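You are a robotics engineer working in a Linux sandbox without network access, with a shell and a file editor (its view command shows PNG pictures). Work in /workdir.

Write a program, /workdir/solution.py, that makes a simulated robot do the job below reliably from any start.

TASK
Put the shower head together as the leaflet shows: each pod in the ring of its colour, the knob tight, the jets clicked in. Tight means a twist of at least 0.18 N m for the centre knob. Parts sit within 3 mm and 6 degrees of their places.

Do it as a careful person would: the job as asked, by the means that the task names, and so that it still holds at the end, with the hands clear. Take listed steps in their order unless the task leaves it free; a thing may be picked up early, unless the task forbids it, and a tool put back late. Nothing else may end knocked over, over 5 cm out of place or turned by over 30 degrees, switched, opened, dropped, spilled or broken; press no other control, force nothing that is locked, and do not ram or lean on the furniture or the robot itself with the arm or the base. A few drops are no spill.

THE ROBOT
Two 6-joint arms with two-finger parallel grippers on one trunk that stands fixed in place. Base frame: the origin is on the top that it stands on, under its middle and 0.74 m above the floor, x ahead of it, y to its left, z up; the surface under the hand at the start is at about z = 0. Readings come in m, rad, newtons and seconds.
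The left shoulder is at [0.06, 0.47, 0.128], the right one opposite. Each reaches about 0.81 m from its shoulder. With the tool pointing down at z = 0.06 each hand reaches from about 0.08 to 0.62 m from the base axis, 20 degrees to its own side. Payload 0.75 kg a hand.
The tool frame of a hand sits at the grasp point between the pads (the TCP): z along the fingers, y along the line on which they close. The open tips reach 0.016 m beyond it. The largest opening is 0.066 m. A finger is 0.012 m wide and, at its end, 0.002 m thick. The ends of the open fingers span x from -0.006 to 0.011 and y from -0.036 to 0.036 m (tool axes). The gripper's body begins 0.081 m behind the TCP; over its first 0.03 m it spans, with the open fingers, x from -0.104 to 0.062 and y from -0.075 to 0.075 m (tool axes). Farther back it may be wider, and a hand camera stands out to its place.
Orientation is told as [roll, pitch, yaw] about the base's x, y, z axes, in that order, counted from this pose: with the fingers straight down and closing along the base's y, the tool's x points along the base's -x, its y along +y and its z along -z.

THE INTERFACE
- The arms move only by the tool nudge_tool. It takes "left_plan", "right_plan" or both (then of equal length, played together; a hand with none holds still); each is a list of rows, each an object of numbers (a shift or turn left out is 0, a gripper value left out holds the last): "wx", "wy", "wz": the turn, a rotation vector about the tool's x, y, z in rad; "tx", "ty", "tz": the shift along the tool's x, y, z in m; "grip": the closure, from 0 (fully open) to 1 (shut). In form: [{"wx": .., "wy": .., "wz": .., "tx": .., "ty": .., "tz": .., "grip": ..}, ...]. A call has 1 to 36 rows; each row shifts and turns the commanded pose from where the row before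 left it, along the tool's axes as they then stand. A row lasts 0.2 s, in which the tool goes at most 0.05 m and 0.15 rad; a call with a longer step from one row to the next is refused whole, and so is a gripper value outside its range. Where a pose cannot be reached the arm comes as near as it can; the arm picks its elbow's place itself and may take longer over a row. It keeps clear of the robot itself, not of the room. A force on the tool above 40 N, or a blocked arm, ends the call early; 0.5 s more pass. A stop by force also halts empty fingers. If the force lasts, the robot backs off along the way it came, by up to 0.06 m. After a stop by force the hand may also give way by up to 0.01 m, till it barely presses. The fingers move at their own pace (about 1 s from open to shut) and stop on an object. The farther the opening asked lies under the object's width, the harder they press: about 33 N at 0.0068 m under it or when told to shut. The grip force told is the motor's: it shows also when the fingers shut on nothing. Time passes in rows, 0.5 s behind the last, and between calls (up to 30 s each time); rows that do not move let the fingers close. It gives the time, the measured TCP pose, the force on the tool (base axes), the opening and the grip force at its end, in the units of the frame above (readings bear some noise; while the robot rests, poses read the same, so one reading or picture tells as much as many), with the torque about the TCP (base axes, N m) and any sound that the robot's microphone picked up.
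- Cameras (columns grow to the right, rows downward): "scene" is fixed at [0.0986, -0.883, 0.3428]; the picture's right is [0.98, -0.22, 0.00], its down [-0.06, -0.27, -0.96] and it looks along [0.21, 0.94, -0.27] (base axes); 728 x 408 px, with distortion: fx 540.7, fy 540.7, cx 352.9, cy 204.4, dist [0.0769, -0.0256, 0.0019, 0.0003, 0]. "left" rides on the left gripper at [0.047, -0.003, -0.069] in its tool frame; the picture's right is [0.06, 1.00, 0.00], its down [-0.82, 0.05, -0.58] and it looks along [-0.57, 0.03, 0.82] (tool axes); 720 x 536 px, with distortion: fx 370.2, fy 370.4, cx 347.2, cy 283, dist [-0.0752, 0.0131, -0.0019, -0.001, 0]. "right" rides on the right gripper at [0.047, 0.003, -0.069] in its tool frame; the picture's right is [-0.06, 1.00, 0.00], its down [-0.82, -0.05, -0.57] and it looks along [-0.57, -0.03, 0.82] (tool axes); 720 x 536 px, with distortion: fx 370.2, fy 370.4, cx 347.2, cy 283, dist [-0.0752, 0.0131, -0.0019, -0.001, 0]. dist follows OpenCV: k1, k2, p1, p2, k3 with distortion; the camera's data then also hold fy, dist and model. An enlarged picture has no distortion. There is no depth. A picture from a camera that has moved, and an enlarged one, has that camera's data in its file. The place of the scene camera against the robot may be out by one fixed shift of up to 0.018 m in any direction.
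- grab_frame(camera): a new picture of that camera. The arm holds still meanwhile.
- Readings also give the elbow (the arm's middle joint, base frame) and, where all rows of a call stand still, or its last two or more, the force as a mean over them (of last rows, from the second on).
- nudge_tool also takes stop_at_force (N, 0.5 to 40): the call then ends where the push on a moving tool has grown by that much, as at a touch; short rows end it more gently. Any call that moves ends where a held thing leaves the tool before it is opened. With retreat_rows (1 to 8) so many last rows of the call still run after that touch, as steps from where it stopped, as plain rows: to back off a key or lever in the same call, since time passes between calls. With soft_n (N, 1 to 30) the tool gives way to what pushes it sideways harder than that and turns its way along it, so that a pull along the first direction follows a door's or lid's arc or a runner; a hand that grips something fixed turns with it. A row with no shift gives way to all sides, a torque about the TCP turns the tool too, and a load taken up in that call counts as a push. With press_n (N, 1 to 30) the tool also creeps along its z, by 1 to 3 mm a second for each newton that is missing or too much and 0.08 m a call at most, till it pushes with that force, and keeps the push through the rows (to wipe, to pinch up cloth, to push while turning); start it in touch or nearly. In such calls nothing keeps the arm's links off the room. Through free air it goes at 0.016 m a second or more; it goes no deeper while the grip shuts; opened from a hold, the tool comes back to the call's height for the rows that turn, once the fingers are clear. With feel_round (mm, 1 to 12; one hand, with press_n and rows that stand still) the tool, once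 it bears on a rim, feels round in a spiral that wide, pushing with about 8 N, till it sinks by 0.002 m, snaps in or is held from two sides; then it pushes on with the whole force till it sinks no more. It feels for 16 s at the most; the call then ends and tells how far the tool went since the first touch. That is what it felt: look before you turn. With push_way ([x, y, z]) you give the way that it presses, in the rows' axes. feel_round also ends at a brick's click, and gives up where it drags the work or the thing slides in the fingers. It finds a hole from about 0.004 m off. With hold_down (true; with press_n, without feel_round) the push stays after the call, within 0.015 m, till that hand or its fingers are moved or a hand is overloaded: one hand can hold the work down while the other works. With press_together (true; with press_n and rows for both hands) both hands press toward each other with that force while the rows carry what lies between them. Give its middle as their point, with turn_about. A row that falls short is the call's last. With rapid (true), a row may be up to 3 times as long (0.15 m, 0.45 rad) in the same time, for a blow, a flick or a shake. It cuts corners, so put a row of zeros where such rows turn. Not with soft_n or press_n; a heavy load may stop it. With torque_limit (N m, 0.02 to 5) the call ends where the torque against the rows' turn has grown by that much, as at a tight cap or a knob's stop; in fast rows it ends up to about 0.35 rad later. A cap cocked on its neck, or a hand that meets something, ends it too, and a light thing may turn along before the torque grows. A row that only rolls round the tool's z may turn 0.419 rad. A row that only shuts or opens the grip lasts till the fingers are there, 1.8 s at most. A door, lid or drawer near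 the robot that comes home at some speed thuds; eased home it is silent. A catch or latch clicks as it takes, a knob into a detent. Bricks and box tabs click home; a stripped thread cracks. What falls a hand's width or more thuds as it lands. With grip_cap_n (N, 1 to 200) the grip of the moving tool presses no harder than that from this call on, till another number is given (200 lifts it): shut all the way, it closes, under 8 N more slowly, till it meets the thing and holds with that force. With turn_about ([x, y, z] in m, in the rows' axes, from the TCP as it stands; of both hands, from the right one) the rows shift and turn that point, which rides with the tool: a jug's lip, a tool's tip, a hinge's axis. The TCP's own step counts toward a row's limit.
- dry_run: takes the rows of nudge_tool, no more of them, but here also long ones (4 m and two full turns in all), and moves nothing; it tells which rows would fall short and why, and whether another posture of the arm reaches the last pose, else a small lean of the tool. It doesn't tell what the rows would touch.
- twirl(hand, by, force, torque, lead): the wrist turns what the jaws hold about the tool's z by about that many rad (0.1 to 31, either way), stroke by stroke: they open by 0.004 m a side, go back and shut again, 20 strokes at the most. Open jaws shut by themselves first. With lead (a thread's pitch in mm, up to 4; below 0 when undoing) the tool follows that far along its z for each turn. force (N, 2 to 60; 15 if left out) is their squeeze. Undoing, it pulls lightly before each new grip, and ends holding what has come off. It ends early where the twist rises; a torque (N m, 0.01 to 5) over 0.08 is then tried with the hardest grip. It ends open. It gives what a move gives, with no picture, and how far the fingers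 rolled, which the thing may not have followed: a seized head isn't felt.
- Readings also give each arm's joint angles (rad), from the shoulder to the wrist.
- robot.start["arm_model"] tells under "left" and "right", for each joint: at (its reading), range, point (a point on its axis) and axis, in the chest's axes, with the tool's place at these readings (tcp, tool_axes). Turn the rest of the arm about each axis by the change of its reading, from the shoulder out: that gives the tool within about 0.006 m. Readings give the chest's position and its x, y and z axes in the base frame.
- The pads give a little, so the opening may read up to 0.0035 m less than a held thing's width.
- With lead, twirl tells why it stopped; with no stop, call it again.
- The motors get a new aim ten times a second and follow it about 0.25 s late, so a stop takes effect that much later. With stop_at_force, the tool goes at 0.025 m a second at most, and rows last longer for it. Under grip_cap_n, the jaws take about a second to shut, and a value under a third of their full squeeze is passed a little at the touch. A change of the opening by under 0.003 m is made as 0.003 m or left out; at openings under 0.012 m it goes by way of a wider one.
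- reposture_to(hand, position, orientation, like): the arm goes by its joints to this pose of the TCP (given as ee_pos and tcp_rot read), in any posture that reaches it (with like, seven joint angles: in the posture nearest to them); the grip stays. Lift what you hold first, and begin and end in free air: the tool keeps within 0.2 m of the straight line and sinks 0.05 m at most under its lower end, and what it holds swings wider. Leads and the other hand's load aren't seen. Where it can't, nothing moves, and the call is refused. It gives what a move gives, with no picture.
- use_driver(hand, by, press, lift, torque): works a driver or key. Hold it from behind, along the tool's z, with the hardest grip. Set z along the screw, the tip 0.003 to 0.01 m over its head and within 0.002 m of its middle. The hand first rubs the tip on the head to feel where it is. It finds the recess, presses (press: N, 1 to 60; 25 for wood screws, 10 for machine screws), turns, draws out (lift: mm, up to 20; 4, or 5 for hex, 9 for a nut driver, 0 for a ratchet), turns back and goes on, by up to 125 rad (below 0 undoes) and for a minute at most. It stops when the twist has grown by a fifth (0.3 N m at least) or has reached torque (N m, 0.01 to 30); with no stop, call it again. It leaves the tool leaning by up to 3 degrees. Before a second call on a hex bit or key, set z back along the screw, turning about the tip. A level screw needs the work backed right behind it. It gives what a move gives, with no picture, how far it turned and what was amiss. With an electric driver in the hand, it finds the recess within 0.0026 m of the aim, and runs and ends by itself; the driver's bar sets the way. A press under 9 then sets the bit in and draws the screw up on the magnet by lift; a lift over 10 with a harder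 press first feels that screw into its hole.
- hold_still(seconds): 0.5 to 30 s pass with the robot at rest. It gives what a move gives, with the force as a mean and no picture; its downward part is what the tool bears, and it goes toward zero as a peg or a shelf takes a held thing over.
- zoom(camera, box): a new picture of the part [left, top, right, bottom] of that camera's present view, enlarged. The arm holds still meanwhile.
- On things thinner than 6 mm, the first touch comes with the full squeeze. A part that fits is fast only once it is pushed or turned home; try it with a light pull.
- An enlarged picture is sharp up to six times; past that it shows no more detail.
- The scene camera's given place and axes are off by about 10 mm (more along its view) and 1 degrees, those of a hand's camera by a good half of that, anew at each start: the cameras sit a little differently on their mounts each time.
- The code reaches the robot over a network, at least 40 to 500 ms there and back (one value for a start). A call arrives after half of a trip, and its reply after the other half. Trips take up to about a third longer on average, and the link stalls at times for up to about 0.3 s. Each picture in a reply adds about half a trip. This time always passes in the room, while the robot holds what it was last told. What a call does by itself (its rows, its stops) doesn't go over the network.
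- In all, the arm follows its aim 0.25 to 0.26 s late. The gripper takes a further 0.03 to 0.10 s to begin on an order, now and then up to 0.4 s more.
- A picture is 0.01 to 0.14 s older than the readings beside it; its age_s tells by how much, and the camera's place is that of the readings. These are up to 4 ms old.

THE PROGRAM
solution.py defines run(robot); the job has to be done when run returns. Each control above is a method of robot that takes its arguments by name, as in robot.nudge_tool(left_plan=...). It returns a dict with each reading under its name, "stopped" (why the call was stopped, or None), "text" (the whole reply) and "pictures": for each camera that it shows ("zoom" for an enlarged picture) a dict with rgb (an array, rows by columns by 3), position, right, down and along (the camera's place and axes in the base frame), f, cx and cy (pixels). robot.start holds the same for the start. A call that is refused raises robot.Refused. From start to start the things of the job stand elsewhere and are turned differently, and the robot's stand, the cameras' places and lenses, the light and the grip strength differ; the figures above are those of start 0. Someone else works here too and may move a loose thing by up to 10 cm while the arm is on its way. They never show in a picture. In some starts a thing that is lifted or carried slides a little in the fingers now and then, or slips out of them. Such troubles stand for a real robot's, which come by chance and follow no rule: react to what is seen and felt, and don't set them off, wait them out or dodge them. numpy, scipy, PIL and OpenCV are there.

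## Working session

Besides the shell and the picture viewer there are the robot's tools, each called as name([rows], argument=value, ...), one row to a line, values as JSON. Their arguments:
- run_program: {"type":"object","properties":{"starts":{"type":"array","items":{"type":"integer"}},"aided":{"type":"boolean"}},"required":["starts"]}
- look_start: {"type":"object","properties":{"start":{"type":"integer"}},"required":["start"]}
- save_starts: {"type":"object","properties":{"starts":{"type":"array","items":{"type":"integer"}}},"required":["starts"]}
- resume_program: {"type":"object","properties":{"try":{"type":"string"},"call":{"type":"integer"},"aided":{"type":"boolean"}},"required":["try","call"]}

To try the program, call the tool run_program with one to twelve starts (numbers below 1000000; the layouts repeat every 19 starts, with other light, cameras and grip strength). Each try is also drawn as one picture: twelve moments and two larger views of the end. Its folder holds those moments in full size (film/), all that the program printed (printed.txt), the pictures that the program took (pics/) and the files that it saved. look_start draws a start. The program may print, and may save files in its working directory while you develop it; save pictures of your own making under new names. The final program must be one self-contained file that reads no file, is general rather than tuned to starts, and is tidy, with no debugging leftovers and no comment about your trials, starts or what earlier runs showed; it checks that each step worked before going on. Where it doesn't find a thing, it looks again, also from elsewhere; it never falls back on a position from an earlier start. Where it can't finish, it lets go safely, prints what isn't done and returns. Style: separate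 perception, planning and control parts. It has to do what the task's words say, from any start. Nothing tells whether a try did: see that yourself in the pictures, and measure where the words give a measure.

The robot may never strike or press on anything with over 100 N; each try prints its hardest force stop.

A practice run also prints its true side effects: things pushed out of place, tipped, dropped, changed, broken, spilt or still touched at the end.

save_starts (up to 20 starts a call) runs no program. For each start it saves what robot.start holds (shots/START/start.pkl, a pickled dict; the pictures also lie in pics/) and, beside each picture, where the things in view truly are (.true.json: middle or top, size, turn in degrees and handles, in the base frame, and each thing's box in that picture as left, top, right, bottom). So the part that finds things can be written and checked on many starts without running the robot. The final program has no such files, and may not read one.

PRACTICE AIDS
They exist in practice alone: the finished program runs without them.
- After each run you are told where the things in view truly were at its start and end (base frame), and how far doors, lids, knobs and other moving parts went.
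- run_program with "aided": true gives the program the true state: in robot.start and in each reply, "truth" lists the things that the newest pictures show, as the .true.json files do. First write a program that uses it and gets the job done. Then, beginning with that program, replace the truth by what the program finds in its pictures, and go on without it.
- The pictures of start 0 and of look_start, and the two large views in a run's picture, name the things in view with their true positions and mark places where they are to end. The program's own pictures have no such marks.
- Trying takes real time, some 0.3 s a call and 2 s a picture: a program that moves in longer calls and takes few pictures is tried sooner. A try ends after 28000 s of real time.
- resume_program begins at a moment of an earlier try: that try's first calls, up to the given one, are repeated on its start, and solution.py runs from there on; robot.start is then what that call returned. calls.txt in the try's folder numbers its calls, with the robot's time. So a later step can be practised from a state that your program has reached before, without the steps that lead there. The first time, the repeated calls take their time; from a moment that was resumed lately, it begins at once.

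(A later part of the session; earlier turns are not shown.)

```bash
cd /workdir && sed -n 40,56p src/c_sight.py; cat src/g_plan.py
```

```text
                    for x in xs for y in ys])
    return one, one * (1, -1, 1)


class View:
    """An enlarged picture of a hand camera, with the arm's joint readings."""

    DIRECTIONS = 12
    FAINT = 0.012
    TONES = np.array([[0.3, 0.5, 0.2], [1.2, -1.2, 0.0], [0.5, 0.5, -1.0]], np.float32)

    def __init__(self, picture, calibration, gap):
        self.calibration, self.gap = calibration, gap
        self.joints = calibration.linkage.joints(given_camera(picture) @ inverse(calibration.given_mount))
        self.focal, self.centre = picture["f"], np.array([picture["cx"], picture["cy"]])
        tones = cv2.transform(np.log(picture["rgb"].astype(np.float32) + 20), self.TONES)
        self.tones = cv2.GaussianBlur(tones, (0, 0), 1.0)


# =============================================================================
# Planning: paths and viewpoints
# =============================================================================

WIDE_OPEN = 66 * MM
SIGHT_LINE = unit(np.array([-0.27, 0, 1]))


def leeway(scene, points):
    return scene.clearance(points) - scene.trespass(points)


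def plan_route(linkage, scene, start, goal, carried):
    """Corners of a path in joint angles, along which the `carried` points (tool frame) keep clear."""
    def room(joints):
        return leeway(scene, carry(linkage.forward(joints), carried))

    def tightest(corners, enough):
        least = np.inf
        for a, b in zip(corners, corners[1:]):
            count = int(np.abs((b - a) * (35, 35, 25, 15, 15, 8)).sum()) + 2
            for joints in np.linspace(a, b, count):
                least = min(least, room(joints))
                if least < enough:
                    return least
        return least

    wanted = min(12 * MM, room(start) - MM, room(goal) - MM)
    best, best_room = None, -np.inf
    for rise, draw_in in sorted(product((0, 0.05, 0.1, 0.17, 0.26, 0.4), (0, 0.3, 0.7)), key=lambda way: way[0] + way[1] / 2):
        detour = np.array([0, -rise - draw_in / 2, draw_in, 0, rise - draw_in / 2, 0])
        corners = [start, *np.clip([start + detour, goal + detour], Linkage.LOW, Linkage.HIGH), goal] if detour.any() else [start, goal]
        least = min(tightest(corners, best_room), tightest(corners[1:-1], best_room) - 0.5 * (12 * MM - wanted))
        if least > best_room:
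            best, best_room = corners, least
        if least >= wanted:
            break
    if best_room < min(wanted, 0) - 3 * MM - scene.doubt / 2:
        raise Setback("no free way for the hand")
    return best[1:]


@dataclass
class Viewpoint:
    tool: np.ndarray
    joints: np.ndarray
    eye: np.ndarray
    ray: np.ndarray
    hidden: float = 0.0


def viewpoints(calibration, scene, point, distances, leans):
    """Free poses of the open hand from which its camera sees a point."""
    linkage, camera, hand = calibration.linkage, calibration.mount[:3, 3], hand_points(WIDE_OPEN)
    found = []
    for distance, lean, swing in product(distances, leans, np.arange(-150, 151, 15) * DEG):
        axes = tool_axes(linkage.bearing(point) + swing, lean)
        tool = pose(point - axes @ (camera + SIGHT_LINE * distance), axes)
        joints = linkage.joints(tool)
        if linkage.allows(joints) and joints[2] > 0.3 and scene.in_plain_view(point, carry(tool, camera)):
            points = carry(tool, hand)
            if scene.clearance(points) > 15 * MM - scene.doubt / 2 and not scene.trespass(points):
                found.append(Viewpoint(tool, joints, carry(tool, camera), axes @ SIGHT_LINE))
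    return found


def varied_viewpoints(choices, count):
    """Viewpoints whose postures differ as much as can be, in an order that spares the wrist."""
    chosen = sorted(choices, key=lambda spot: abs(spot.joints[5]))[:1]
    while 0 < len(chosen) < min(count, len(choices)):
        chosen.append(max(choices, key=lambda spot: min(np.linalg.norm((spot.joints - other.joints) * (2, 2, 1, 2, 1, 0.6))
                                                        for other in chosen)))
    return sorted(chosen, key=lambda spot: spot.joints[5])


def next_viewpoint(choices, joints, rays_so_far, facing=np.zeros(3)):
    """A steep, clear viewpoint near the present posture that looks another way, and if asked against `facing`."""
    def cost(spot):
        nearest = min((np.arccos(np.clip(spot.ray @ ray, -1, 1)) for ray in rays_so_far), default=np.pi)
        return (np.linalg.norm(spot.joints - joints) + 3 * (1 + spot.tool[2, 2]) + 20 * spot.hidden
                + 30 * max(35 * DEG - nearest, 0) / max(len(rays_so_far), 1) ** 2 + 15 * spot.ray @ facing)
    if not choices:
        raise Setback("no place to look from")
    return min(choices, key=cost)


# =============================================================================
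# Planning: taking a part and setting it down
# =============================================================================

FINGER_END = 16 * MM
PAD_MIDDLE = 3 * MM
LETTING_GO = 7 * MM
AMPLE_ROOM = 3 * MM
LIFT = 25 * MM
DEPTHS = np.array([4.5, 2.5]) * MM
SEATING_LEANS = np.array([0, -10, 10, -20, 20]) * DEG
RIGHTING_LEANS = np.array([-40, 40, -50, 50]) * DEG
ANY_LEANS = np.r_[RIGHTING_LEANS, np.array([0, -15, 15, -30, 30, -90, 90, -130, 130, -140, 140]) * DEG]


@dataclass
class Hold:
    """A way to hold a part, as the tool's poses in the part's frame: one for each turn about its axis."""

    tools: list
    width: float
    cost: float


def holds_on(shape, leans, off_axis=PAD_MIDDLE):
    """Holds across a part's round side, the tool leaning from its axis by each of `leans`.

    Those in which the hand's camera sees the part end on cost more, as its tilt is then hard to tell.
    """
    radius, upper, lower = shape.grip
    spins = np.arange(0, 2 * np.pi - 0.01, shape.period if shape is ROTOR else 15 * DEG)
    holds = []
    for lean, depth in product(leans, DEPTHS):
        pinch = UP * (upper + (lower - upper) * abs(lean) / np.pi)
        axes = tool_axes(0, lean)
        tool = pose(pinch - axes @ (off_axis, 0, FINGER_END - depth), axes)
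        end_on = abs(lean - 28 * DEG) < 13 * DEG
        cost = min(abs(lean), 60 * DEG) / (20 * DEG) + (DEPTHS[0] - depth) / (2 * MM) + 1.5 * end_on
        holds.append(Hold([pose(axes=turn(UP * spin)) @ tool for spin in spins], 2 * radius, cost))
    return holds


def holds_by_the_ends(shape):
    """Holds on the two flat faces of a small part that lies on its side."""
    sideways = [pose(axes=turn(X_AXIS * side * np.pi / 2)) @ pose((-PAD_MIDDLE, 0, DEPTHS[0] - FINGER_END)) for side in (-1, 1)]
    return [Hold([pose(shape.middle, turn(UP * spin)) @ tool for spin in np.arange(0, 360, 15) * DEG], shape.height, 4)
            for tool in sideways if shape.girth < shape.height]


def levelled(body):
    """The same body turned about its axis till its y axis is level, where its turn does not matter."""
    if body.shape.girth > body.shape.height or not DEG < tilt(body.frame) < 179 * DEG:
        return body
    level = unit(np.cross(UP, body.axis))
    return Body(body.shape, pose(body.frame[:3, 3], np.c_[np.cross(level, body.axis), level, body.axis]), body.score)


@dataclass
class Place:
    """Where a part is to go.

    It comes straight down from `approach` above it, has to be centred within `tolerance` at `gate` above it,
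    may be let go up to `slack` above it, and may stay up to `proud` above it.
    """

    body: Body
    approach: float = LIFT
    gate: float = 0.0
    slack: float = 4 * MM
    proud: float = 4 * MM
    tolerance: float = 1.5 * MM
    worth: float = 0.0
    keyed: bool = False

    def holds(self, body):
        """Whether a body sits here."""
        local = inverse(self.body.frame) @ body.frame
        return (np.hypot(*local[:2, 3]) < 2 * MM and -2 * MM < local[2, 3] < self.proud
                and tilt(local) < np.clip(1.5 * MM / body.shape.girth, 2 * DEG, 6 * DEG))

    def release_pose(self, tool, held):
        """The pose nearest to `tool` at which the held part is in this place."""
        axes, goal = (tool @ held.frame)[:3, :3], self.body.frame[:3, :3]
        axes = goal if self.keyed else goal @ axes_along(goal.T @ axes[:, 2]).T @ goal.T @ axes
        return pose(self.body.frame[:3, 3], axes) @ inverse(held.frame)


def merit(linkage, scene, tool, hand, approach, least):
    """How good a pose is for the hand to be let down into; -inf if it has less than `least` room."""
    slant = np.pi - tilt(tool)
    if slant > 56 * DEG:
        return -np.inf
    joints = linkage.joints(shifted(tool, UP * approach))
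    if not (linkage.allows(joints) and linkage.allows(linkage.joints(tool))):
        return -np.inf
    points, room = carry(tool, hand), AMPLE_ROOM
    for lift in (0, 6 * MM, 14 * MM, LIFT):
        room = min(room, scene.clearance(points + UP * lift))
        if room < least:
            return -np.inf
    strain = 6 * max(0.6 - joints[2], 0) + 40 * max(0.42 - joints[2], 0) + (joints[3] / 1.1) ** 2 + (joints[5] / 2.0) ** 2
    return (1.5 * (room - AMPLE_ROOM) - 0.3 * scene.trespass(points)) / MM - strain - slant / (30 * DEG) - 5 * abs(tool[2, 1])


def merits(linkage, scene, body, hold, margin, least, approach=LIFT):
    """The merit of each turn of a hold on a body, the fingers `margin` wider than the body."""
    hand, scene = hand_points(hold.width + margin), scene.having(body)
    return np.array([merit(linkage, scene, body.frame @ tool, hand, approach, least) for tool in hold.tools])


@dataclass
class Errand:
    """A hand takes a part at `grasp`, from `opening`, and brings it to a place."""

    side: str
    grasp: np.ndarray
    opening: float
    width: float
    place: Place
    merit: float


def best_errand(side, linkage, scene, part, holds, places, least):
    """The best way for one arm to bring a part to one of these places, or None."""
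    best = None
    for hold in sorted(holds, key=lambda hold: hold.cost):
        if not places or best and best.merit > max(place.worth for place in places) - hold.cost - 1:
            break
        wide, narrow = (merits(linkage, scene, part, hold, margin, least) for margin in (2 * LETTING_GO, LETTING_GO))
        taking = np.maximum(wide, narrow - 1.5)
        for place in places if np.isfinite(taking).any() else ():
            leaving = merits(linkage, scene, place.body, hold, LETTING_GO, least, place.approach)
            totals = taking + (leaving if place.keyed else leaving.max()) + place.worth - hold.cost
            k = totals.argmax()
            if totals[k] > (best.merit if best else -np.inf):
                opening = hold.width + LETTING_GO * (2 if wide[k] == taking[k] else 1)
                best = Errand(side, part.frame @ hold.tools[k], opening, hold.width, place, totals[k])
    return best


def free_spots(scene, shape, linkages, near, count=3):
    """Level, free spots in easy reach of these arms."""
    def worth(spot):
        room = scene.room_at(spot) - shape.girth
        stretch = sum(max(abs(apart(linkage.shoulder, spot) - 0.42) - 0.08, 0) for linkage in linkages)
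        return -np.inf if room < 4 * MM else min(room - 0.04, 0) / 0.006 - stretch / 0.025 - apart(spot, near) / 0.15

    grid = [scene.floor(np.array([x, y, 0])) for x in np.arange(0.14, 0.45, 0.015) for y in np.arange(-0.33, 0.2, 0.015)]
    spots = []
    for value, spot in sorted(((worth(spot), spot) for spot in grid), key=lambda pair: -pair[0]):
        if np.isfinite(value) and len(spots) < count and all(apart(spot, other) > 0.06 for other, _ in spots):
            spots.append((spot, value))
    return spots


def standing_places(shape, spots):
    return [Place(Body(shape, pose(spot)), worth=worth) for spot, worth in spots]


def lying_places(shape, spots, linkage, scene):
    """Places on its side from which this arm can stand a part up."""
    places = []
    for (spot, worth), way in product(spots[:2], circle(1, 12)):
        body = levelled(body_at(shape, spot + UP * shape.girth, axes_along(np.r_[way, 0])))
        onward = max(merits(linkage, scene, body, hold, LETTING_GO, -MM).max() for hold in holds_on(shape, RIGHTING_LEANS))
        places.append(Place(body, worth=worth + onward))
    return sorted((place for place in places if np.isfinite(place.worth)), key=lambda place: -place.worth)[:14]


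def plan_errand(linkages, fitter, scene, part, seat):
    """The next errand for a part: to its seat (if given) by the `fitter` arm, else to stand free, else to lie free."""
    shape, part = part.shape, levelled(part)
    seating = holds_on(shape, [0], 0) if shape is KNOB else holds_on(shape, SEATING_LEANS)
    sides = sorted(linkages, key=lambda side: apart(linkages[side].shoulder, part.middle) - 0.1 * (side == fitter))

    def errands(least):
        yield seat and best_errand(fitter, linkages[fitter], scene, part, seating, [seat], least)
        spots = {side: free_spots(scene, shape, {linkages[side], linkages[fitter]}, part.middle) for side in sides}
        for side in sides:
            yield best_errand(side, linkages[side], scene, part, holds_on(shape, ANY_LEANS), standing_places(shape, spots[side]), least)
        for side in sides if tilt(part.frame) > 45 * DEG else ():
            places = lying_places(shape, spots[side], linkages[fitter], scene)
            yield best_errand(side, linkages[side], scene, part, holds_on(shape, ANY_LEANS) + holds_by_the_ends(shape), places, least)

    for least, lowest_merit in ((0.5 * MM, -14), (-1 * MM, -25), (-3 * MM, -np.inf)):
        for errand in errands(least):
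            if errand and errand.merit > lowest_merit + errand.place.worth:
                return errand
    raise Setback("no way to take hold of it")


def plan_release(linkage, scene, tool, held, width, place):
    """The best pose of the tool that sets the held part in a place."""
    frame = place.body.frame
    nearest = inverse(frame) @ place.release_pose(tool, held)
    spins = [0] if place.keyed else np.arange(-180, 180, 7.5) * DEG
    hold = Hold([pose(axes=turn(UP * spin)) @ nearest for spin in spins], width, 0)
    totals = merits(linkage, scene, place.body, hold, LETTING_GO, -1.5 * MM, place.approach) - 0.2 * np.abs(spins)
    if not np.isfinite(totals.max()):
        raise Setback("it cannot be set down the way that it is held")
    return frame @ hold.tools[totals.argmax()]


def plan_press(linkage, scene, body):
    """The best pose of the shut hand with its tips on a body's top, and the point of the tips that touches."""
    choices = []
    for lean in SEATING_LEANS:
        tip, axes = np.array([PAD_MIDDLE + 3.5 * MM * np.sign(lean), 0, FINGER_END]), tool_axes(0, lean)
        tool = pose(UP * body.shape.height - axes @ tip, axes)
        hold = Hold([pose(axes=turn(UP * spin)) @ tool for spin in np.arange(0, 360, 15) * DEG], 0, abs(lean) / (10 * DEG))
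        totals = [merit(linkage, scene, body.frame @ tool, hand_points(0), LIFT, 0) - hold.cost for tool in hold.tools]
        choices.append((max(totals), body.frame @ hold.tools[np.argmax(totals)], tip))
    best, tool, tip = max(choices, key=lambda choice: choice[0])
    if not np.isfinite(best):
        raise Setback("no room to press on it")
    return tool, tip


def plan_turning_grasp(linkage, body, roll):
    """The pose of the hand round a standing body, its axis on the body's and its wrist at this roll."""
    joints = linkage.joints(body.frame @ holds_on(body.shape, [0], 0)[0].tools[0])
    return linkage.forward(np.r_[joints[:5], roll])
```

```bash
cd /workdir && cat src/h_arm.py
```

```text
# =============================================================================
# Control
# =============================================================================

class Stopped(Setback):
    """A move ended early."""


class Arm:
    """One arm with its gripper and camera.  Poses and joints are the true ones, as the calibration has them.

    The joints are springs with friction: each trails its aim whichever way it goes, and sags under the
    arm's weight, so the aim is set ahead by as much.  `intent` is the pose that the arm was last sent to,
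    `held` the part in its fingers, in the tool frame, and `sounds` what was heard during its moves.
    """

    FRICTION = np.array([3.5, 19, 5, 1.5, 4.5, 5.5]) * 1e-3
    STIFFNESS = np.array([90, 180, 250, 40, 100, 15])
    WEIGHT_AT_WRIST = 8.0
    SWAY = np.array([10, 0, 0, -14, 0, 14]) * 1e-3
    RUN_UP = 15 * MM
    TOUCH = 5.0
    NEARLY_STRAIGHT = 0.35
    STILL = {"tx": 0.0}

    def __init__(self, robot, side):
        self.robot, self.side, self.reply = robot, side, robot.start
        self.linkage = Linkage(robot.start["arm_model"][side], np.array(robot.start["chest position"]))
        picture = robot.start["pictures"][side]
        self.size, self.focal, self.centre = np.array(picture["rgb"].shape[1::-1]), picture["f"], (picture["cx"], picture["cy"])
        self.calibration = Calibration(self.linkage, inverse(self.read_pose()) @ given_camera(picture))
        self.held, self.sounds = None, []
        self.forget_aim()

    def reading(self, name):
        return self.reply[f"{self.side}_{name}"]

    def read_pose(self):
        return pose(self.reading("ee_pos"), Rotation.from_euler("xyz", self.reading("tcp_rot")).as_matrix() @ FINGERS_DOWN)

    @property
    def joints(self):
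        return self.linkage.joints(self.read_pose()) + self.calibration.offsets

    @property
    def tool(self):
        return self.linkage.forward(self.joints)

    @property
    def gap(self):
        return self.reading("finger_gap")

    def heard(self, word):
        return any(word in sound for sound in self.sounds)

    def give(self, joints, point, force):
        """How far the joints yield to a weight at a point of the tool."""
        return force * self.linkage.levers(joints, point) / self.STIFFNESS

    def aim_for(self, joints):
        sag = self.give(joints, -UP * self.linkage.hand, self.WEIGHT_AT_WRIST)
        return joints - sag - self.calibration.offsets

    def forget_aim(self):
        """A call that is stopped sets the aim to where the arm then is, which the readings tell only roughly."""
        self.aim, self.aim_known, self.intent = self.linkage.joints(self.read_pose()), False, self.tool

    def fix_aim(self):
        """In free air, set the aim outright, so that it is known."""
        aim = self.aim_for(self.joints)
        tool = self.linkage.forward(aim)
        angles = Rotation.from_matrix(tool[:3, :3] @ FINGERS_DOWN).as_euler("xyz")
        with suppress(self.robot.Refused):
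            self.reply = self.robot.reposture_to(hand=self.side, position=tool[:3, 3].tolist(), orientation=angles.tolist(),
                                                 like=list(self.reading("joint angles")))
            self.aim, self.aim_known = aim, not self.reply["stopped"]

    def play(self, rows, **options):
        """Run rows; raises Stopped if they end early."""
        for first in range(0, len(rows), 36):
            self.reply = self.robot.nudge_tool(**{f"{self.side}_plan": rows[first:first + 36]}, **options)
            self.sounds += re.findall(r"^heard: (.*)", self.reply["text"], re.MULTILINE)
            log_reply(self)  #DBG
            if self.reply["stopped"]:
                self.forget_aim()
                raise Stopped(self.reply["stopped"])
            if "out of reach" in self.reply["text"] or self.aim[2] < self.NEARLY_STRAIGHT:
                self.aim_known = False

    def rows_to(self, aim, stride):
        """Rows that take the aim there, joint by joint."""
        for count in range(1, 100):
            poses = [self.linkage.forward(joints) for joints in np.linspace(self.aim, aim, count + 1)]
            steps = [inverse(before) @ after for before, after in zip(poses, poses[1:])]
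            steps = np.array([np.r_[step[:3, 3], turn_vector(step[:3, :3])] for step in steps])
            if np.linalg.norm(steps[:, :3], axis=1).max() < stride and np.linalg.norm(steps[:, 3:], axis=1).max() < 0.14:
                break
        self.aim = aim
        return [dict(zip(("tx", "ty", "tz", "wx", "wy", "wz"), step.tolist())) for step in steps]

    def rows_through(self, start, corners, stride):
        """Rows that take the arm from these joint angles through those."""
        rows, ahead = [], None
        for corner in corners:
            lead = np.sign(corner - start) * (np.abs(corner - start) > 3e-4) * self.FRICTION
            if ahead is None or (lead != ahead).any():
                rows += self.rows_to(self.aim_for(start) + lead, 0.04)
            rows += self.rows_to(self.aim_for(corner) + lead, stride)
            start, ahead = corner, lead
        self.intent = self.linkage.forward(start)
        return rows

    def follow(self, corners, rest=3, gap=None):
        rows = self.rows_through(self.joints, corners, 0.04)
        if gap is not None:
            rows[0]["grip"] = self.closure(gap)
        self.play(rows + [self.STILL] * rest)

    def glide(self, goal, rest=3):
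        """Go to a pose nearby along a straight line."""
        start, *corners = self.linkage.line(self.tool, goal)
        self.play(self.rows_through(start, corners, 8 * MM) + [self.STILL] * rest)

    def rise(self, height):
        """Go straight up."""
        self.glide(shifted(self.tool, UP * height))

    def sink(self, depth):
        """Go on straight down, slowly."""
        start, *corners = self.linkage.line(self.intent, shifted(self.intent, -UP * depth))
        self.play(self.rows_through(start, corners, 3 * MM) + [self.STILL] * 6)

    def come_down(self, goal):
        """Come straight down to a pose.  Before that, a dying sway frees the joints that then stand still."""
        start, *corners = self.linkage.line(shifted(goal, UP * self.RUN_UP), goal)
        rows = self.rows_through(self.joints, self.linkage.line(self.tool, shifted(goal, UP * self.RUN_UP))[1:], 8 * MM)
        for swing in range(8, -1, -1):
            rows += self.rows_to(self.aim_for(start) + self.SWAY * swing / 8 * (-1) ** swing, 0.04) + [self.STILL]
        self.play(rows + self.rows_through(start, corners, 3 * MM) + [self.STILL] * 7)

    def line_up(self, goal, point, tolerance):
        """Come down to a pose in free air, over again till a point of the tool stops close enough to its place."""
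        self.fix_aim()
        allowance = np.zeros(3)
        for gain in (0.7, 0.5, 0.4, 0.3, 0.3, 0.3, 0.3):
            self.come_down(shifted(goal, allowance))
            log("    line_up", self.miss(goal, point) / MM, "yaw %.2f" % (turn_vector(self.tool[:3, :3] @ goal[:3, :3].T)[2] / DEG), "elbow %.2f" % self.joints[2])  #DBG
            if np.hypot(*self.miss(goal, point)[:2]) < tolerance:
                return
            allowance -= gain * np.clip(self.miss(goal, point), -4 * MM, 4 * MM)
            tolerance *= 1.1

    def close_in(self, goal, point):
        """Come down carefully to a pose at which the fingers stand round or on something."""
        self.line_up(shifted(goal, UP * 13 * MM), point, 1.2 * MM)
        self.sink(self.miss(goal, point)[2] - 3 * MM)
        for too_high in (10 * MM, 5 * MM, 3 * MM):
            height = self.miss(goal, point)[2]
            if height > too_high or height > 4 * MM and self.reading("force")[2] > self.TOUCH:
                log("  met", height / MM, self.reading("force"))  #DBG
                raise Setback("the fingers met something")
            if height > 1.6 * MM:
                self.sink(min(height - MM, 4 * MM))
        log("  closed in", self.miss(goal, point) / MM)  #DBG

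    def miss(self, goal, point):
        """The way from the place that a point of the tool has in `goal` to where it is."""
        return carry(self.tool, point) - carry(goal, point)

    def pushing_aim(self, joints, point, force):
        lead = self.give(joints, point, force)
        return self.aim_for(joints) + lead + np.clip(self.linkage.levers(joints, point) / 0.1, -1, 1) * self.FRICTION

    def catch_up(self, point):
        """Take the height at which a point of the tool has come to rest for the intended one."""
        self.intent = shifted(self.intent, UP * self.miss(self.intent, point)[2])

    def push(self, point, force):
        """Bear straight down through a point of the tool, with about this force, till the next move."""
        self.catch_up(point)
        self.play(self.rows_to(self.pushing_aim(self.linkage.joints(self.intent), point, force), 5 * MM) + [self.STILL] * 5)

    def rock(self, point, force, radius, twist):
        """Bear down, and go once round a small circle about the intended place, twisting to and fro."""
        self.catch_up(point)
        pivot, rows = carry(self.intent, point), []
        for shift in [*circle(radius, 10), (radius, 0), (0, 0)]:
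            tool = pose(pivot + (*shift, 0), turn(UP * twist * shift[1] / radius)) @ pose(-pivot) @ self.intent
            rows += self.rows_to(self.pushing_aim(self.linkage.joints(tool), point, force), 0.04) + [self.STILL]
        self.play(rows + [self.STILL] * 3)

    def roll(self, angle, step=0.4, rest=2, **options):
        """Turn the hand about its own axis, by at most `step` in a row."""
        count = int(abs(angle) / step) + 1
        self.aim = self.aim + np.eye(6)[5] * angle
        self.intent = self.intent @ pose(axes=turn(UP * angle))
        self.play([{"wz": float(angle / count)}] * count + [self.STILL] * rest, **options)

    def relax(self):
        """Aim where the arm is, so that it pushes nowhere."""
        self.follow([self.joints], rest=1)

    def float_about(self, goal):
        """Aim at a pose nearby, but for the wrist's roll, with no lead: when jolted, the arm settles about there."""
        self.play(self.rows_to(self.aim_for(np.r_[self.linkage.joints(goal)[:5], self.joints[5]]), 5 * MM))

    @staticmethod
    def closure(gap):
        return float(np.clip(1 - gap / WIDE_OPEN, 0, 1))

    def set_gap(self, gap):
        self.play([{"grip": self.closure(gap)}, self.STILL, self.STILL])

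    def look(self, point=None, radius=0.0):
        """A picture of what lies within `radius` of a point, or else of all that the camera sees."""
        middle = half = self.size / 2
        if point is not None:
            local = carry(inverse(self.tool @ self.calibration.mount), point)
            scale = self.focal / max(local[2], 0.02)
            half = half * np.clip(radius * scale / half[1], 1 / 6, 1)
            middle = np.clip(local[:2] * scale + self.centre, half, self.size - half)
        reply = self.robot.zoom(camera=self.side, box=np.r_[middle - half, middle + half].astype(int).tolist())
        saw(reply, self)  #DBG
        return View(reply["pictures"]["zoom"], self.calibration, self.gap)
```

```bash
cd /workdir && sed -n 1,330p src/i_job.py
```

```text
# =============================================================================
# The job: getting to know the bench
# =============================================================================

FITTER, HELPER = "right", "left"
SURVEY_LANES = {"right": (-0.06, -0.22, -0.38), "left": (0.04, 0.17, 0.31)}
SURVEY_STOPS = ((0.22, -0.1), (0.29, 0.0), (0.33, 0.3))
PARKED = {"right": pose((0.3, -0.42, 0.2), FINGERS_DOWN), "left": pose((0.3, 0.42, 0.2), FINGERS_DOWN)}


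class Lost(Setback):
    """A part is not to be found."""


class Bench:
    """The two arms, and what they have seen of the things before them.

    `wanted` counts the parts of each kind that are still to be fitted, and `stock` lists where they are
    thought to lie, the likeliest first.
    """

    def __init__(self, robot):
        self.arms = {side: Arm(robot, side) for side in (HELPER, FITTER)}
        self.linkages = {side: arm.linkage for side, arm in self.arms.items()}
        self.parked = set()
        self.bowl, self.doubt, self.rings = None, 0.0, {}
        self.wanted = {kind: 1 for kind in (FLOW_LIMITER, MINERAL_POD, CARBON_POD, CLAY_POD, CHANNEL, MASSAGE_ROTOR, SPRAY, CENTRE_KNOB)}
        self.wanted[JET_NOZZLE] = 4
        self.stock, self.fitted = {}, []
        self.surveys = 0

    @property
    def work(self):
        """The shower head as far as it is built, and the fixtures round it."""
        return Scene(self.bowl, self.fitted, self.doubt)

    @property
    def hub(self):
        return carry(self.bowl.frame, UP * 48 * MM)

    @property
    def covers(self):
        return [self.bowl, *self.fitted]

    @property
    def scene(self):
        return self.work.having(*(body for kind, bodies in self.stock.items() for body in bodies[:self.wanted[kind]]))

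    def travel(self, arm, tool, gap=None, rest=3):
        """Take one hand to a pose by a free way, the other being parked first."""
        for other in self.arms.values():
            if other is not arm:
                self.park(other)
        self.parked.discard(arm.side)
        self.move(arm, tool, gap, rest)

    def move(self, arm, tool, gap=None, rest=3):
        if not arm.aim_known:
            arm.fix_aim()
        corners = [np.clip(arm.linkage.joints(tool), Linkage.LOW, Linkage.HIGH)]
        try:
            if self.bowl:
                carried = [hand_points(arm.gap), surface_points(arm.held) if arm.held else hand_points(arm.gap if gap is None else gap)]
                corners = plan_route(arm.linkage, self.scene, arm.joints, corners[0], np.vstack(carried))
            arm.follow(corners, gap=gap, rest=rest)
        except Setback:
            arm.rise(LIFT)
            raise

    def park(self, arm):
        if arm.side not in self.parked:
            self.move(arm, PARKED[arm.side], rest=0)
            self.parked.add(arm.side)

    def view_from(self, arm, spot, point, radius, rest=4):
        self.travel(arm, spot.tool, WIDE_OPEN, rest=rest)
        return arm.look(point, radius)

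    def survey(self):
        """Pictures of the whole table; each time from slightly other places."""
        views, aside = [], (0, 0.04, -0.04)[self.surveys % 3]
        self.surveys += 1
        for arm in self.arms.values():
            for k, y in enumerate(SURVEY_LANES[arm.side]):
                for x, lean in SURVEY_STOPS[::1 - 2 * (k % 2)]:
                    self.travel(arm, pose((x, y + aside, 0.2), tool_axes(-6 * aside, lean)), WIDE_OPEN)
                    views.append(arm.look())
        return views

    def sight(self, arm, shape, near, count, distances, leans):
        """Views of a plate or the bowl from many postures, each with the pose that it alone shows."""
        sightings = []
        for spot in varied_viewpoints(viewpoints(arm.calibration, self.scene, near, distances, leans), count):
            view = self.view_from(arm, spot, near, 0.07, rest=7)
            sightings.append(Sighting(shape, view, near, 0.04))
        log("sight", arm.side, np.array([s.body.score for s in sightings]), len(in_accord(sightings)))  #DBG
        sightings = in_accord(sightings)
        if len(sightings) < 0.65 * count:
            raise Setback("the pictures for the calibration do not agree")
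        return sightings

    def calibrate(self, views):
        """Learn each arm's errors on the plate nearer to it and on the bowl, and with that where the bowl stands."""
        plates = [(kind.shape, place) for kind in (SPRAY, CHANNEL) for place in likely_places(kind, views, 1)]
        bowls = [place for place in likely_places(BODY, views, 3) if all(apart(place, other) > 0.08 for _, other in plates)]
        if not plates or not bowls:
            raise Setback("the bowl or the plates are not to be seen")
        self.bowl, self.doubt = Body(BOWL, pose((*bowls[0][:2], BOARD_TOP))), 0.03
        sightings = []
        for side, count, distances, leans in ((FITTER, 6, (0.16, 0.2), (-0.2, 0, 0.2, 0.4)), (HELPER, 4, (0.2, 0.24), (0.2, 0.4, 0.6))):
            arm = self.arms[side]
            shape, place = min(plates, key=lambda plate: apart(plate[1], arm.linkage.shoulder))
            own = self.sight(arm, shape, place, 8, (0.17, 0.23), (-0.3, 0, 0.3))
            adjust(own)
            if side == FITTER:
                self.bowl.frame[:2, 3] = self.bowl_by([view for view in views if view.calibration is arm.calibration]).middle[:2]
            self.doubt = 0.015
            sightings += own + self.sight(arm, BOWL, self.bowl.middle, count, distances, leans)
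            bodies, misfits = adjust(sightings)
            self.bowl = bodies[BOWL]
            log("adjust", misfits / MM, self.bowl.frame[:3, 3] / MM, tilt(self.bowl.frame) / DEG, heading(self.bowl.frame[:3, 0]) / DEG, "\n  ", arm.calibration.errors / np.r_[[DEG] * 6, [MM] * 3, [DEG] * 3])  #DBG
            if misfits.max() > 1.2 * MM:
                raise Setback("the calibration does not fit its pictures")
        self.doubt = 0.0
        self.rings = ring_centres(self.bowl, [sighting.view for sighting in sightings if sighting.shape is BOWL])

    def bowl_by(self, views):
        for view in views:
            view.update()
        return rough_fit(BODY, views, self.bowl.middle, 0.045)

    def take_stock(self, views):
        for view in views:
            view.update()
            self.work.blot_out(view)
        stock = take_stock({kind: count for kind, count in self.wanted.items() if count}, views)
        self.stock = {kind: [body for body in bodies if self.work.could_bear(body, 9 * MM)] for kind, bodies in stock.items()}
        log_stock(self)  #DBG

    def get_bearings(self):
        for attempts_left in (2, 1, 0):
            try:
                views = self.survey()
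                self.calibrate(views)
                return self.take_stock(views)
            except Setback as trouble:
                log("SETBACK bearings", trouble)  #DBG
                if not attempts_left:
                    raise

    def close_ups(self, arm, point, scene, body=None, leans=(0.05, 0.25, 0.45, 0.65)):
        """Viewpoints for a close look at a point, each with the share of a body that is hidden from there."""
        choices = (viewpoints(arm.calibration, scene, point, (0.17,), leans)
                   or viewpoints(arm.calibration, scene, point, (0.22, 0.27), leans))
        for spot in choices if body else ():
            spot.hidden = self.work.hidden_share(body, spot.eye)
        return choices

    def add_view(self, arm, views, choices, body, facing=np.zeros(3)):
        spot = next_viewpoint(choices, arm.joints, [unit(body.middle - view.eye) for view in views], facing)
        views.append(self.view_from(arm, spot, body.middle, body.shape.girth + 0.022))

    def credible(self, kind, body, views):
        """Whether a fit shows a loose part of this kind."""
        return (body.score > 0.5 and conviction(kind, body, views) > 0.33 and self.work.could_bear(body, 6 * MM)
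                and all(np.linalg.norm(body.middle - other.middle) > 8 * MM for other in self.fitted if other.shape is body.shape))

    def inspect(self, kind, guess):
        """The part at a place where one is guessed to lie, as close views show it; None if it is not there."""
        arm = min(self.arms.values(), key=lambda arm: apart(arm.linkage.shoulder, guess.middle) - 0.15 * (arm.side == FITTER))
        choices, views = self.close_ups(arm, guess.middle, self.scene.without(guess), guess), []
        if not choices:
            return None
        for _ in range(3 if len(kind.shape.key) else 2):
            self.add_view(arm, views, choices, guess)
        body = fit_anyhow(kind.shape, views, guess.middle, 0.016, kind.tilts, self.covers)
        if 20 * DEG < tilt(body.frame) < 160 * DEG and body.score > 0.35:
            self.add_view(arm, views, choices, body, facing=body.axis)
            body = fit_anyhow(kind.shape, views, body.middle, 0.005, kind.tilts, self.covers)
        log_fit("inspect " + arm.side, kind, body, colour_match(kind, body, views), "bear %.1f" % (self.work.clearance(surface_points(body)) / MM))  #DBG
        return body if self.credible(kind, body, views) else None

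    def search_bowl(self, kind):
        """Put a part that lies in the bowl, or on what is fitted in it, first in the stock."""
        arm, views = self.arms[FITTER], []
        choices = self.close_ups(arm, self.hub, self.scene, leans=(-0.25, 0, 0.25))
        for _ in range(3):
            self.add_view(arm, views, choices, self.bowl)
        guesses = [self.work.let_fall(Body(kind.shape, self.bowl.frame @ pose((*spot, 0.08)))) for spot in [(0, 0), *circle(0.03, 8)]]
        fits = [fit_anyhow(kind.shape, views, guess.middle, 0.014, kind.tilts, self.covers) for guess in guesses]
        fits = [body for body in fits if self.credible(kind, body, views)]
        log("search bowl", [(round(body.score, 2), body.middle / MM) for body in fits])  #DBG
        self.stock[kind][:0] = sorted(fits, key=lambda body: -body.score)[:1]

    def search_table(self, kind):
        self.take_stock(self.survey())

    def find(self, kind):
        """A part of this kind that is not yet fitted; it is put first in the stock.  A missing one is searched for."""
        searches = [self.search_table, self.search_bowl, self.search_table, self.search_table]
        while searches or self.stock[kind]:
            if searches and len(self.stock[kind]) < self.wanted[kind]:
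                searches.pop(0)(kind)
                continue
            body = self.inspect(kind, self.stock[kind][0])
            if body:
                self.stock[kind] = [body, *self.stock[kind][1:self.wanted[kind]]]
                return body
            del self.stock[kind][0]
        raise Lost("it is nowhere to be seen")

    def note_fitted(self, kind, body):
        del self.stock[kind][0]
        self.wanted[kind] -= 1
        self.fitted.append(body)
        if kind is SPRAY:
            self.bowl.frame = body.frame @ pose(-UP * carry(inverse(self.bowl.frame), body.frame[:3, 3])[2])

    def look_over_work(self, body):
        """Two views of the bowl that show a body in it.  The bowl is not fixed, so they also tell anew where it stands."""
        arm, views = self.arms[FITTER], []
        choices = self.close_ups(arm, self.hub, self.scene, body)
        for _ in range(2):
            self.add_view(arm, views, choices, self.bowl)
        mark = next((part for part in self.fitted if part.shape is SPRAY_PLATE), self.bowl)
        seen = refit(mark, views, [part for part in (*self.fitted, body) if part is not mark])
        move = seen.frame @ inverse(mark.frame)
        log("   bowl %.2f" % seen.score, (seen.middle - mark.middle) / MM, "%.2f" % (turn_vector(move[:3, :3])[2] / DEG), "heading %.2f" % (heading(seen.frame[:3, 0]) / DEG))  #DBG
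        for part in self.covers if seen.score > 0.4 else ():
            part.frame = move @ part.frame
        return views


# =============================================================================
# The job: handling the parts
# =============================================================================

PINCH = np.array([PAD_MIDDLE, 0, 13 * MM])
ROCKING = ((2.5 * MM, 1.5 * DEG), (3.5 * MM, 2.5 * DEG), (4.5 * MM, 3.5 * DEG))


def centred(held):
    """A held part as the pads will have set it: between them, and square to them."""
    axis = held.axis * (0, 1, 0) if abs(held.axis[1]) > 0.7 else held.axis * (1, 0, 1)
    axes = turn(np.cross(held.axis, unit(axis))) @ held.frame[:3, :3]
    return body_at(held.shape, held.middle * (1, 0, 1), axes)


class Handler:
    """Takes one part with one arm, and sets it down somewhere."""

    def __init__(self, bench, kind, errand):
        self.bench, self.kind, self.errand = bench, kind, errand
        self.arm, self.part = bench.arms[errand.side], bench.stock[kind][0]
        self.headroom = max(LIFT, bench.scene.rise_from_bowl(self.part))

    def holding(self):
        return self.arm.held is not None and -5 * MM < self.arm.gap - self.errand.width < 2 * MM

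    def pick_up(self):
        bench, arm, part, errand = self.bench, self.arm, self.part, self.errand
        bench.travel(arm, shifted(errand.grasp, UP * self.headroom), errand.opening)
        view = arm.look(part.middle, part.shape.girth + 0.01)
        seen = best_shifts([part], [view], shift_grid(4 * MM, 0.2 * MM), 0.3 * MM, ALL_EDGES, bench.covers)[0]
        log("  hover", "%.2f" % seen.score, (seen.middle - part.middle) / MM)  #DBG
        if seen.score < 0.25:
            raise Setback("it is no longer where it was")
        arm.close_in(shifted(errand.grasp, seen.middle - part.middle), PINCH)
        arm.set_gap(0)
        arm.held = centred(Body(part.shape, inverse(arm.tool) @ seen.frame))
        del bench.stock[self.kind][0]
        log("  gap %.1f %.1f" % (arm.gap / MM, errand.width / MM), arm.reading("gripper_force"), arm.miss(errand.grasp, PINCH) / MM)  #DBG
        if not self.holding():
            raise Setback("the fingers missed it")
        arm.rise(self.headroom)

    def look_in_hand(self):
        """See anew how the part sits in the fingers; returns how far it has moved in them."""
        arm, before = self.arm, self.arm.held
        if not self.holding():
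            raise Setback("it slipped out of the fingers")
        seen = fit_in_hand(before, arm.look(carry(arm.tool, before.middle), before.shape.girth + 0.012))
        log("  in hand %.2f" % seen.score, before.middle / MM, "->", seen.middle / MM, "axis", before.axis / DEG, "->", seen.axis / DEG)  #DBG
        if seen.score > (0.5 if np.linalg.norm(seen.middle - before.middle) < 0.7 * MM else 0.62):
            arm.held = seen
        return np.linalg.norm(arm.held.frame[:3, 3] - before.frame[:3, 3])

    def bring_over(self, place):
        """Bring the part to a stop just over a place's gate.  Returns the pose at which to let it go."""
        arm, release = self.arm, None
        for _ in range(6):
            nearest = None if release is None else place.release_pose(release, arm.held)
            if nearest is None or np.linalg.norm(turn_vector(nearest[:3, :3] @ release[:3, :3].T)) > 4 * DEG:
                release = plan_release(arm.linkage, self.bench.scene, arm.tool, arm.held, self.errand.width, place)
                self.bench.travel(arm, shifted(release, UP * place.approach))
                self.look_in_hand()
                continue
            release = nearest
            arm.line_up(shifted(release, UP * (place.gate + 4 * MM)), arm.held.frame[:3, 3], place.tolerance)
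            if self.look_in_hand() < place.tolerance:
                return release
        raise Setback("it does not sit still in the fingers")

    def lower(self, release, place):
        """Let the part down into its place, rocking it where it catches.  Returns whether it got there."""
        arm, foot = self.arm, self.arm.held.frame[:3, 3]
        rockings = list(ROCKING) if place.gate else []

        def height():
            return arm.miss(release, foot)[2]

        while height() > place.slack or not place.gate and height() > MM:
            before = height()
            arm.sink(min(8 * MM, before + 1.5 * MM))
            log("   sunk", arm.miss(release, foot) / MM, arm.reading("force"))  #DBG
            if place.slack < height() < before - 4 * MM:
                continue
            arm.push(foot, 5 if place.gate else 1)
            caught = height()
            log("   pushed", arm.miss(release, foot) / MM, arm.reading("force"))  #DBG
            while rockings and height() > max(place.slack, caught - 1.5 * MM):
                arm.rock(foot, 3, *rockings.pop(0))
                log("   rocked", arm.miss(release, foot) / MM, arm.reading("force"))  #DBG
            if height() < place.slack or height() > min(caught, before - 2.5 * MM) - 1.5 * MM:
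                break
            arm.catch_up(foot)
        return height() < place.slack
```

```bash
cd /workdir && sed -n 330,570p src/i_job.py; cat exp/lines.py exp/u1.py; ls runs; df -h /workdir | tail -1; free -g
```

```text
    def set_down(self, place):
        for _ in range(3):
            release = self.bring_over(place)
            if self.lower(release, place):
                return self.let_go(place.approach)
            self.arm.glide(shifted(release, UP * place.approach))
            self.look_in_hand()
        raise Setback("it would not go down")

    def let_go(self, lift):
        """Open the fingers and lift them clear; the part goes back on the stock."""
        arm = self.arm
        arm.relax()
        if arm.held:
            self.bench.stock[self.kind].insert(0, self.bench.work.let_fall(Body(arm.held.shape, arm.tool @ arm.held.frame)))
            arm.held = None
        arm.set_gap(max(self.errand.width + LETTING_GO, arm.gap))
        arm.rise(lift)

    def back_out(self):
        """After a setback: get clear, and put what is still held back where it lay."""
        arm, grasp = self.arm, self.errand.grasp
        if self.holding():
            arm.rise(max(10 * MM, self.bench.scene.rise_from_bowl(Body(arm.held.shape, arm.tool @ arm.held.frame))))
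            self.bench.travel(arm, shifted(grasp, UP * self.headroom))
            arm.come_down(shifted(grasp, UP * 8 * MM))
            arm.sink(max(arm.miss(grasp, PINCH)[2], MM))
        self.let_go(self.headroom)


# =============================================================================
# The job: making seated parts fast
# =============================================================================

STROKE = 5.2
MOST_STROKES = 16
SNUG_TWIST = 0.08
TIGHT_TWIST = 0.32  # the 0.18 N m asked for, the wrist's own friction, and a margin
PRESS_FORCES = (6, 10, 14, 18, 22, 26, 30)


def spin_down(arm):
    """Turn the held knob through one stroke.  Returns whether it came down on its seat."""
    with suppress(Stopped):
        arm.roll(STROKE, 0.25, torque_limit=SNUG_TWIST)
        return False
    return True


def wrench(arm):
    """Turn the held knob on in small steps.  Returns whether it came to resist with the full twist."""
    twists = [0.0]
    for _ in range(24):
        arm.roll(0.05, rest=4)
        twists.append(arm.reading("moment")[2])
        if np.mean(twists[-2:]) > TIGHT_TWIST:
            log("   wrench", twists)  #DBG
            return True
    log("   wrench failed", twists)  #DBG
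    return False


def tighten(bench, seat, knob):
    """Screw the knob down, stroke by stroke, till the wrist meets the twist that it needs."""
    arm, width, snug = bench.arms[FITTER], 2 * KNOB.radius, False
    grasp = plan_turning_grasp(arm.linkage, seat, -STROKE / 2)
    first_grasp, middle = shifted(grasp, UP * (knob.middle - seat.middle)[2] / 2), shifted(grasp, -UP * 3 * MM)
    bench.travel(arm, shifted(first_grasp, UP * LIFT), width + 2 * LETTING_GO)
    try:
        arm.close_in(first_grasp, PINCH)
        for _ in range(MOST_STROKES):
            arm.set_gap(0)
            if abs(arm.gap - width) > 3.5 * MM:
                raise Setback("the fingers missed the knob")
            arm.float_about(middle)
            log("   stroke", arm.miss(grasp, PINCH) / MM, arm.reading("force"), "gap %.1f" % (arm.gap / MM))  #DBG
            if snug and wrench(arm):
                return True
            snug = not snug and spin_down(arm)
            log("      end", arm.miss(grasp, PINCH) / MM, arm.reading("force"), arm.reading("moment"), "roll %.2f" % arm.joints[5])  #DBG
            if snug:
                arm.float_about(middle)
            arm.set_gap(width + LETTING_GO)
            arm.roll(-STROKE / 2 - arm.joints[5])
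            middle = shifted(middle, -0.5 * arm.miss(shifted(grasp, -UP * MM), PINCH))
        raise Setback("the knob does not come tight")
    finally:
        arm.set_gap(width + LETTING_GO)
        arm.rise(LIFT)


def click_in(bench, seat, jet):
    """Press on a jet with the shut fingertips, harder and harder.  Returns whether it was heard to snap in."""
    arm = bench.arms[FITTER]
    if arm.heard("snap"):
        return True
    tool, tip = plan_press(arm.linkage, bench.scene.without(bench.stock[JET_NOZZLE][0]), seat)
    bench.travel(arm, shifted(tool, UP * LIFT), 0.0)
    arm.line_up(shifted(tool, UP * 6 * MM), tip, MM)
    with suppress(Stopped):
        arm.sink(arm.miss(tool, tip)[2])
        for force in PRESS_FORCES:
            arm.push(tip, force)
            log("   press", force, arm.miss(tool, tip) / MM, arm.reading("force"), "slant %.0f" % (180 - tilt(tool) / DEG))  #DBG
            if arm.heard("snap"):
                break
    arm.relax()
    arm.rise(LIFT)
    return arm.heard("snap")


# =============================================================================
# The job: the leaflet's steps
# =============================================================================

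@dataclass(frozen=True)
class Step:
    """A part, its seat, and how it is made fast.  Heights are in the bowl's frame, in mm; see Place for their meaning."""

    kind: Kind
    height: float
    gate: float
    approach: float
    slack: float = 1.7
    proud: float = 2.0
    centre: tuple = (0, 0)
    fasten: object = None

    def seat(self, bowl):
        shape = self.kind.shape
        return Place(Body(shape, bowl.frame @ pose((*self.centre, self.height * MM))), (self.approach - self.height) * MM,
                     (self.gate - self.height) * MM, self.slack * MM, self.proud * MM, 0.75 * MM, keyed=len(shape.key) > 0)


def leaflet_steps(rings):
    return [*(Step(kind, 6, gate=12, approach=47, slack=4, centre=tuple(centre)) for kind, centre in rings.items()),
            Step(CHANNEL, 22, gate=52, approach=76),
            Step(MASSAGE_ROTOR, 26, gate=38, approach=76),
            Step(SPRAY, 39, gate=52, approach=76),
            Step(CENTRE_KNOB, 53, gate=64, approach=76, slack=8, proud=8, fasten=tighten),
            *(Step(JET_NOZZLE, 39, gate=43, approach=62, slack=2.6, proud=2.8, centre=tuple(centre), fasten=click_in)
              for centre in circle(JET_CIRCLE, 4, 0.5))]


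class Fitter:
    """Carries out the steps."""

    ATTEMPTS = 14

    def __init__(self, bench):
        self.bench, self.handler = bench, None

    def check_seat(self, step):
        """The part of a step as pictures show it in its seat, and how far it stands above it."""
        bench = self.bench
        views = bench.look_over_work(step.seat(bench.bowl).body)
        seat = step.seat(bench.bowl)
        shifts = shift_grid(1.2 * MM, 0.3 * MM, np.arange(0, seat.proud + MM, 0.5 * MM))
        guess = best_shifts([seat.body], views, shifts, 0.3 * MM, ALL_EDGES if seat.keyed else OUTLINE, bench.covers)[0]
        body = finish_fit(guess, views, bench.covers, key_known=True)
        log_fit("seat check", step.kind, body, colour_match(step.kind, body, views))  #DBG
        log("   off seat", carry(inverse(seat.body.frame), body.frame[:3, 3]) / MM, "%.2f" % (tilt(inverse(seat.body.frame) @ body.frame) / DEG))  #DBG
        if not (body.score > 0.45 and conviction(step.kind, body, views) > 0.3 and seat.holds(body)):
            raise Setback("it is not seen in its seat")
        return body, (body.middle - seat.body.middle)[2]

    def run_errand(self, step, directly):
        """Take the step's part one move toward its seat.  Returns whether it is thought to be there."""
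        bench = self.bench
        bench.arms[FITTER].sounds.clear()
        part, seat = bench.find(step.kind), step.seat(bench.bowl)
        if seat.holds(part):
            return True
        errand = plan_errand(bench.linkages, FITTER, bench.scene.without(part), part, seat if directly else None)
        log_errand(errand, part, seat)  #DBG
        self.handler = Handler(bench, step.kind, errand)
        self.handler.pick_up()
        self.handler.set_down(errand.place)
        self.handler = None
        return errand.place is seat

    def finish(self, step):
        """Check a part that is thought to be in its seat, and make it fast."""
        bench = self.bench
        body, _ = self.check_seat(step)
        if step.fasten:
            checkpoint(bench, bench.arms[FITTER].robot, "fasten")  #DBG
            felt = step.fasten(bench, step.seat(bench.bowl).body, body)
            body, proud = self.check_seat(step)
            if proud > (1.4 * MM if felt else 0.9 * MM):
                raise Setback("it is not fast")
        bench.note_fitted(step.kind, body if step.kind is SPRAY else step.seat(bench.bowl).body)

    def clear_up(self):
        if self.handler:
            self.handler.back_out()
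            self.handler = None

    def fit(self, step):
        """Carry out a step.  After two setbacks in a row the part is first set down elsewhere."""
        setbacks = 0
        for attempts_left in reversed(range(self.ATTEMPTS)):
            try:
                self.clear_up()
                if self.run_errand(step, directly=setbacks < 2):
                    return self.finish(step)
                setbacks = 0
            except Setback as trouble:
                log("SETBACK", trouble)  #DBG
                setbacks += 1
                if isinstance(trouble, Lost) or not attempts_left:
                    raise
        raise Setback("it could not be brought to its seat")

    def withdraw(self):
        """Put down what is held, and take both hands clear."""
        for _ in range(3):
            with suppress(Setback):
                self.clear_up()
                for arm in self.bench.arms.values():
                    self.bench.park(arm)


def run(robot):
    bench = Bench(robot)
    fitter = Fitter(bench)
    try:
        if not bench.stock:  #DBG
            bench.get_bearings()  #DEDENT
        for step in leaflet_steps(bench.rings)[len(bench.fitted):]:
            checkpoint(bench, robot, step.kind.name)  #DBG
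            fitter.fit(step)
        print("The shower head is put together.")
    except (Setback, robot.Refused) as trouble:
        missing = ", ".join(f"{count} x {kind.name}" for kind, count in bench.wanted.items() if count)
        print(f"Given up, since {trouble}.  Not fitted: {missing}.")
    finally:
        fitter.withdraw()
import sys,re,glob
run,s,a,b=sys.argv[1:]
for l in open(f'/workdir/runs/{int(run):03d}_start{s}/printed.txt'):
    m=re.match(r'\[(\d+) ',l)
    if m and int(a)<=int(m[1])<=int(b): print(re.sub(' +',' ',l.rstrip())[:200])
exec(open('/workdir/exp/dev.py').read())
import sys
for s in (6,10,16,12,13,18,2,8,15,17):
    g=run_views(f'runs/018_start{s}')
    V=[g(k,True) for k in range(1,19)]
    T={t['name']:t['centre'] for v in V for t in v.p['truth'] or [] if 'centre' in t}
    print(s,[(k.name,np.array(likely_places(k,V,3))[:,:2]*1000,T.get(k.name)) for k in (SPRAY,CHANNEL,BODY)])
    if s==6: show([v.rgb for v in V],6,320)
002_start0
003_start0
004_start0
004_start3
005_start3
006_start14
007_start0
007_start1
007_start11
007_start13
007_start15
007_start16
007_start2
007_start3
007_start5
007_start9
008_start0
008_start4
009_start4
010_start4
011_start4
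012_start0
012_start4
012_start7
013_start4
013_start7
014_start4
014_start7
015_start4
015_start7
016_start4
017_start0
017_start1
017_start11
017_start3
017_start5
017_start9
018_start10
018_start12
018_start13
018_start14
018_start15
018_start16
018_start17
018_start18
018_start2
018_start6
018_start7
018_start8
/dev/vda        252G  2.4G   79G   3% /
               total        used        free      shared  buff/cache   available
Mem:               3           0           3           0           0           3
Swap:              0           0           0
```

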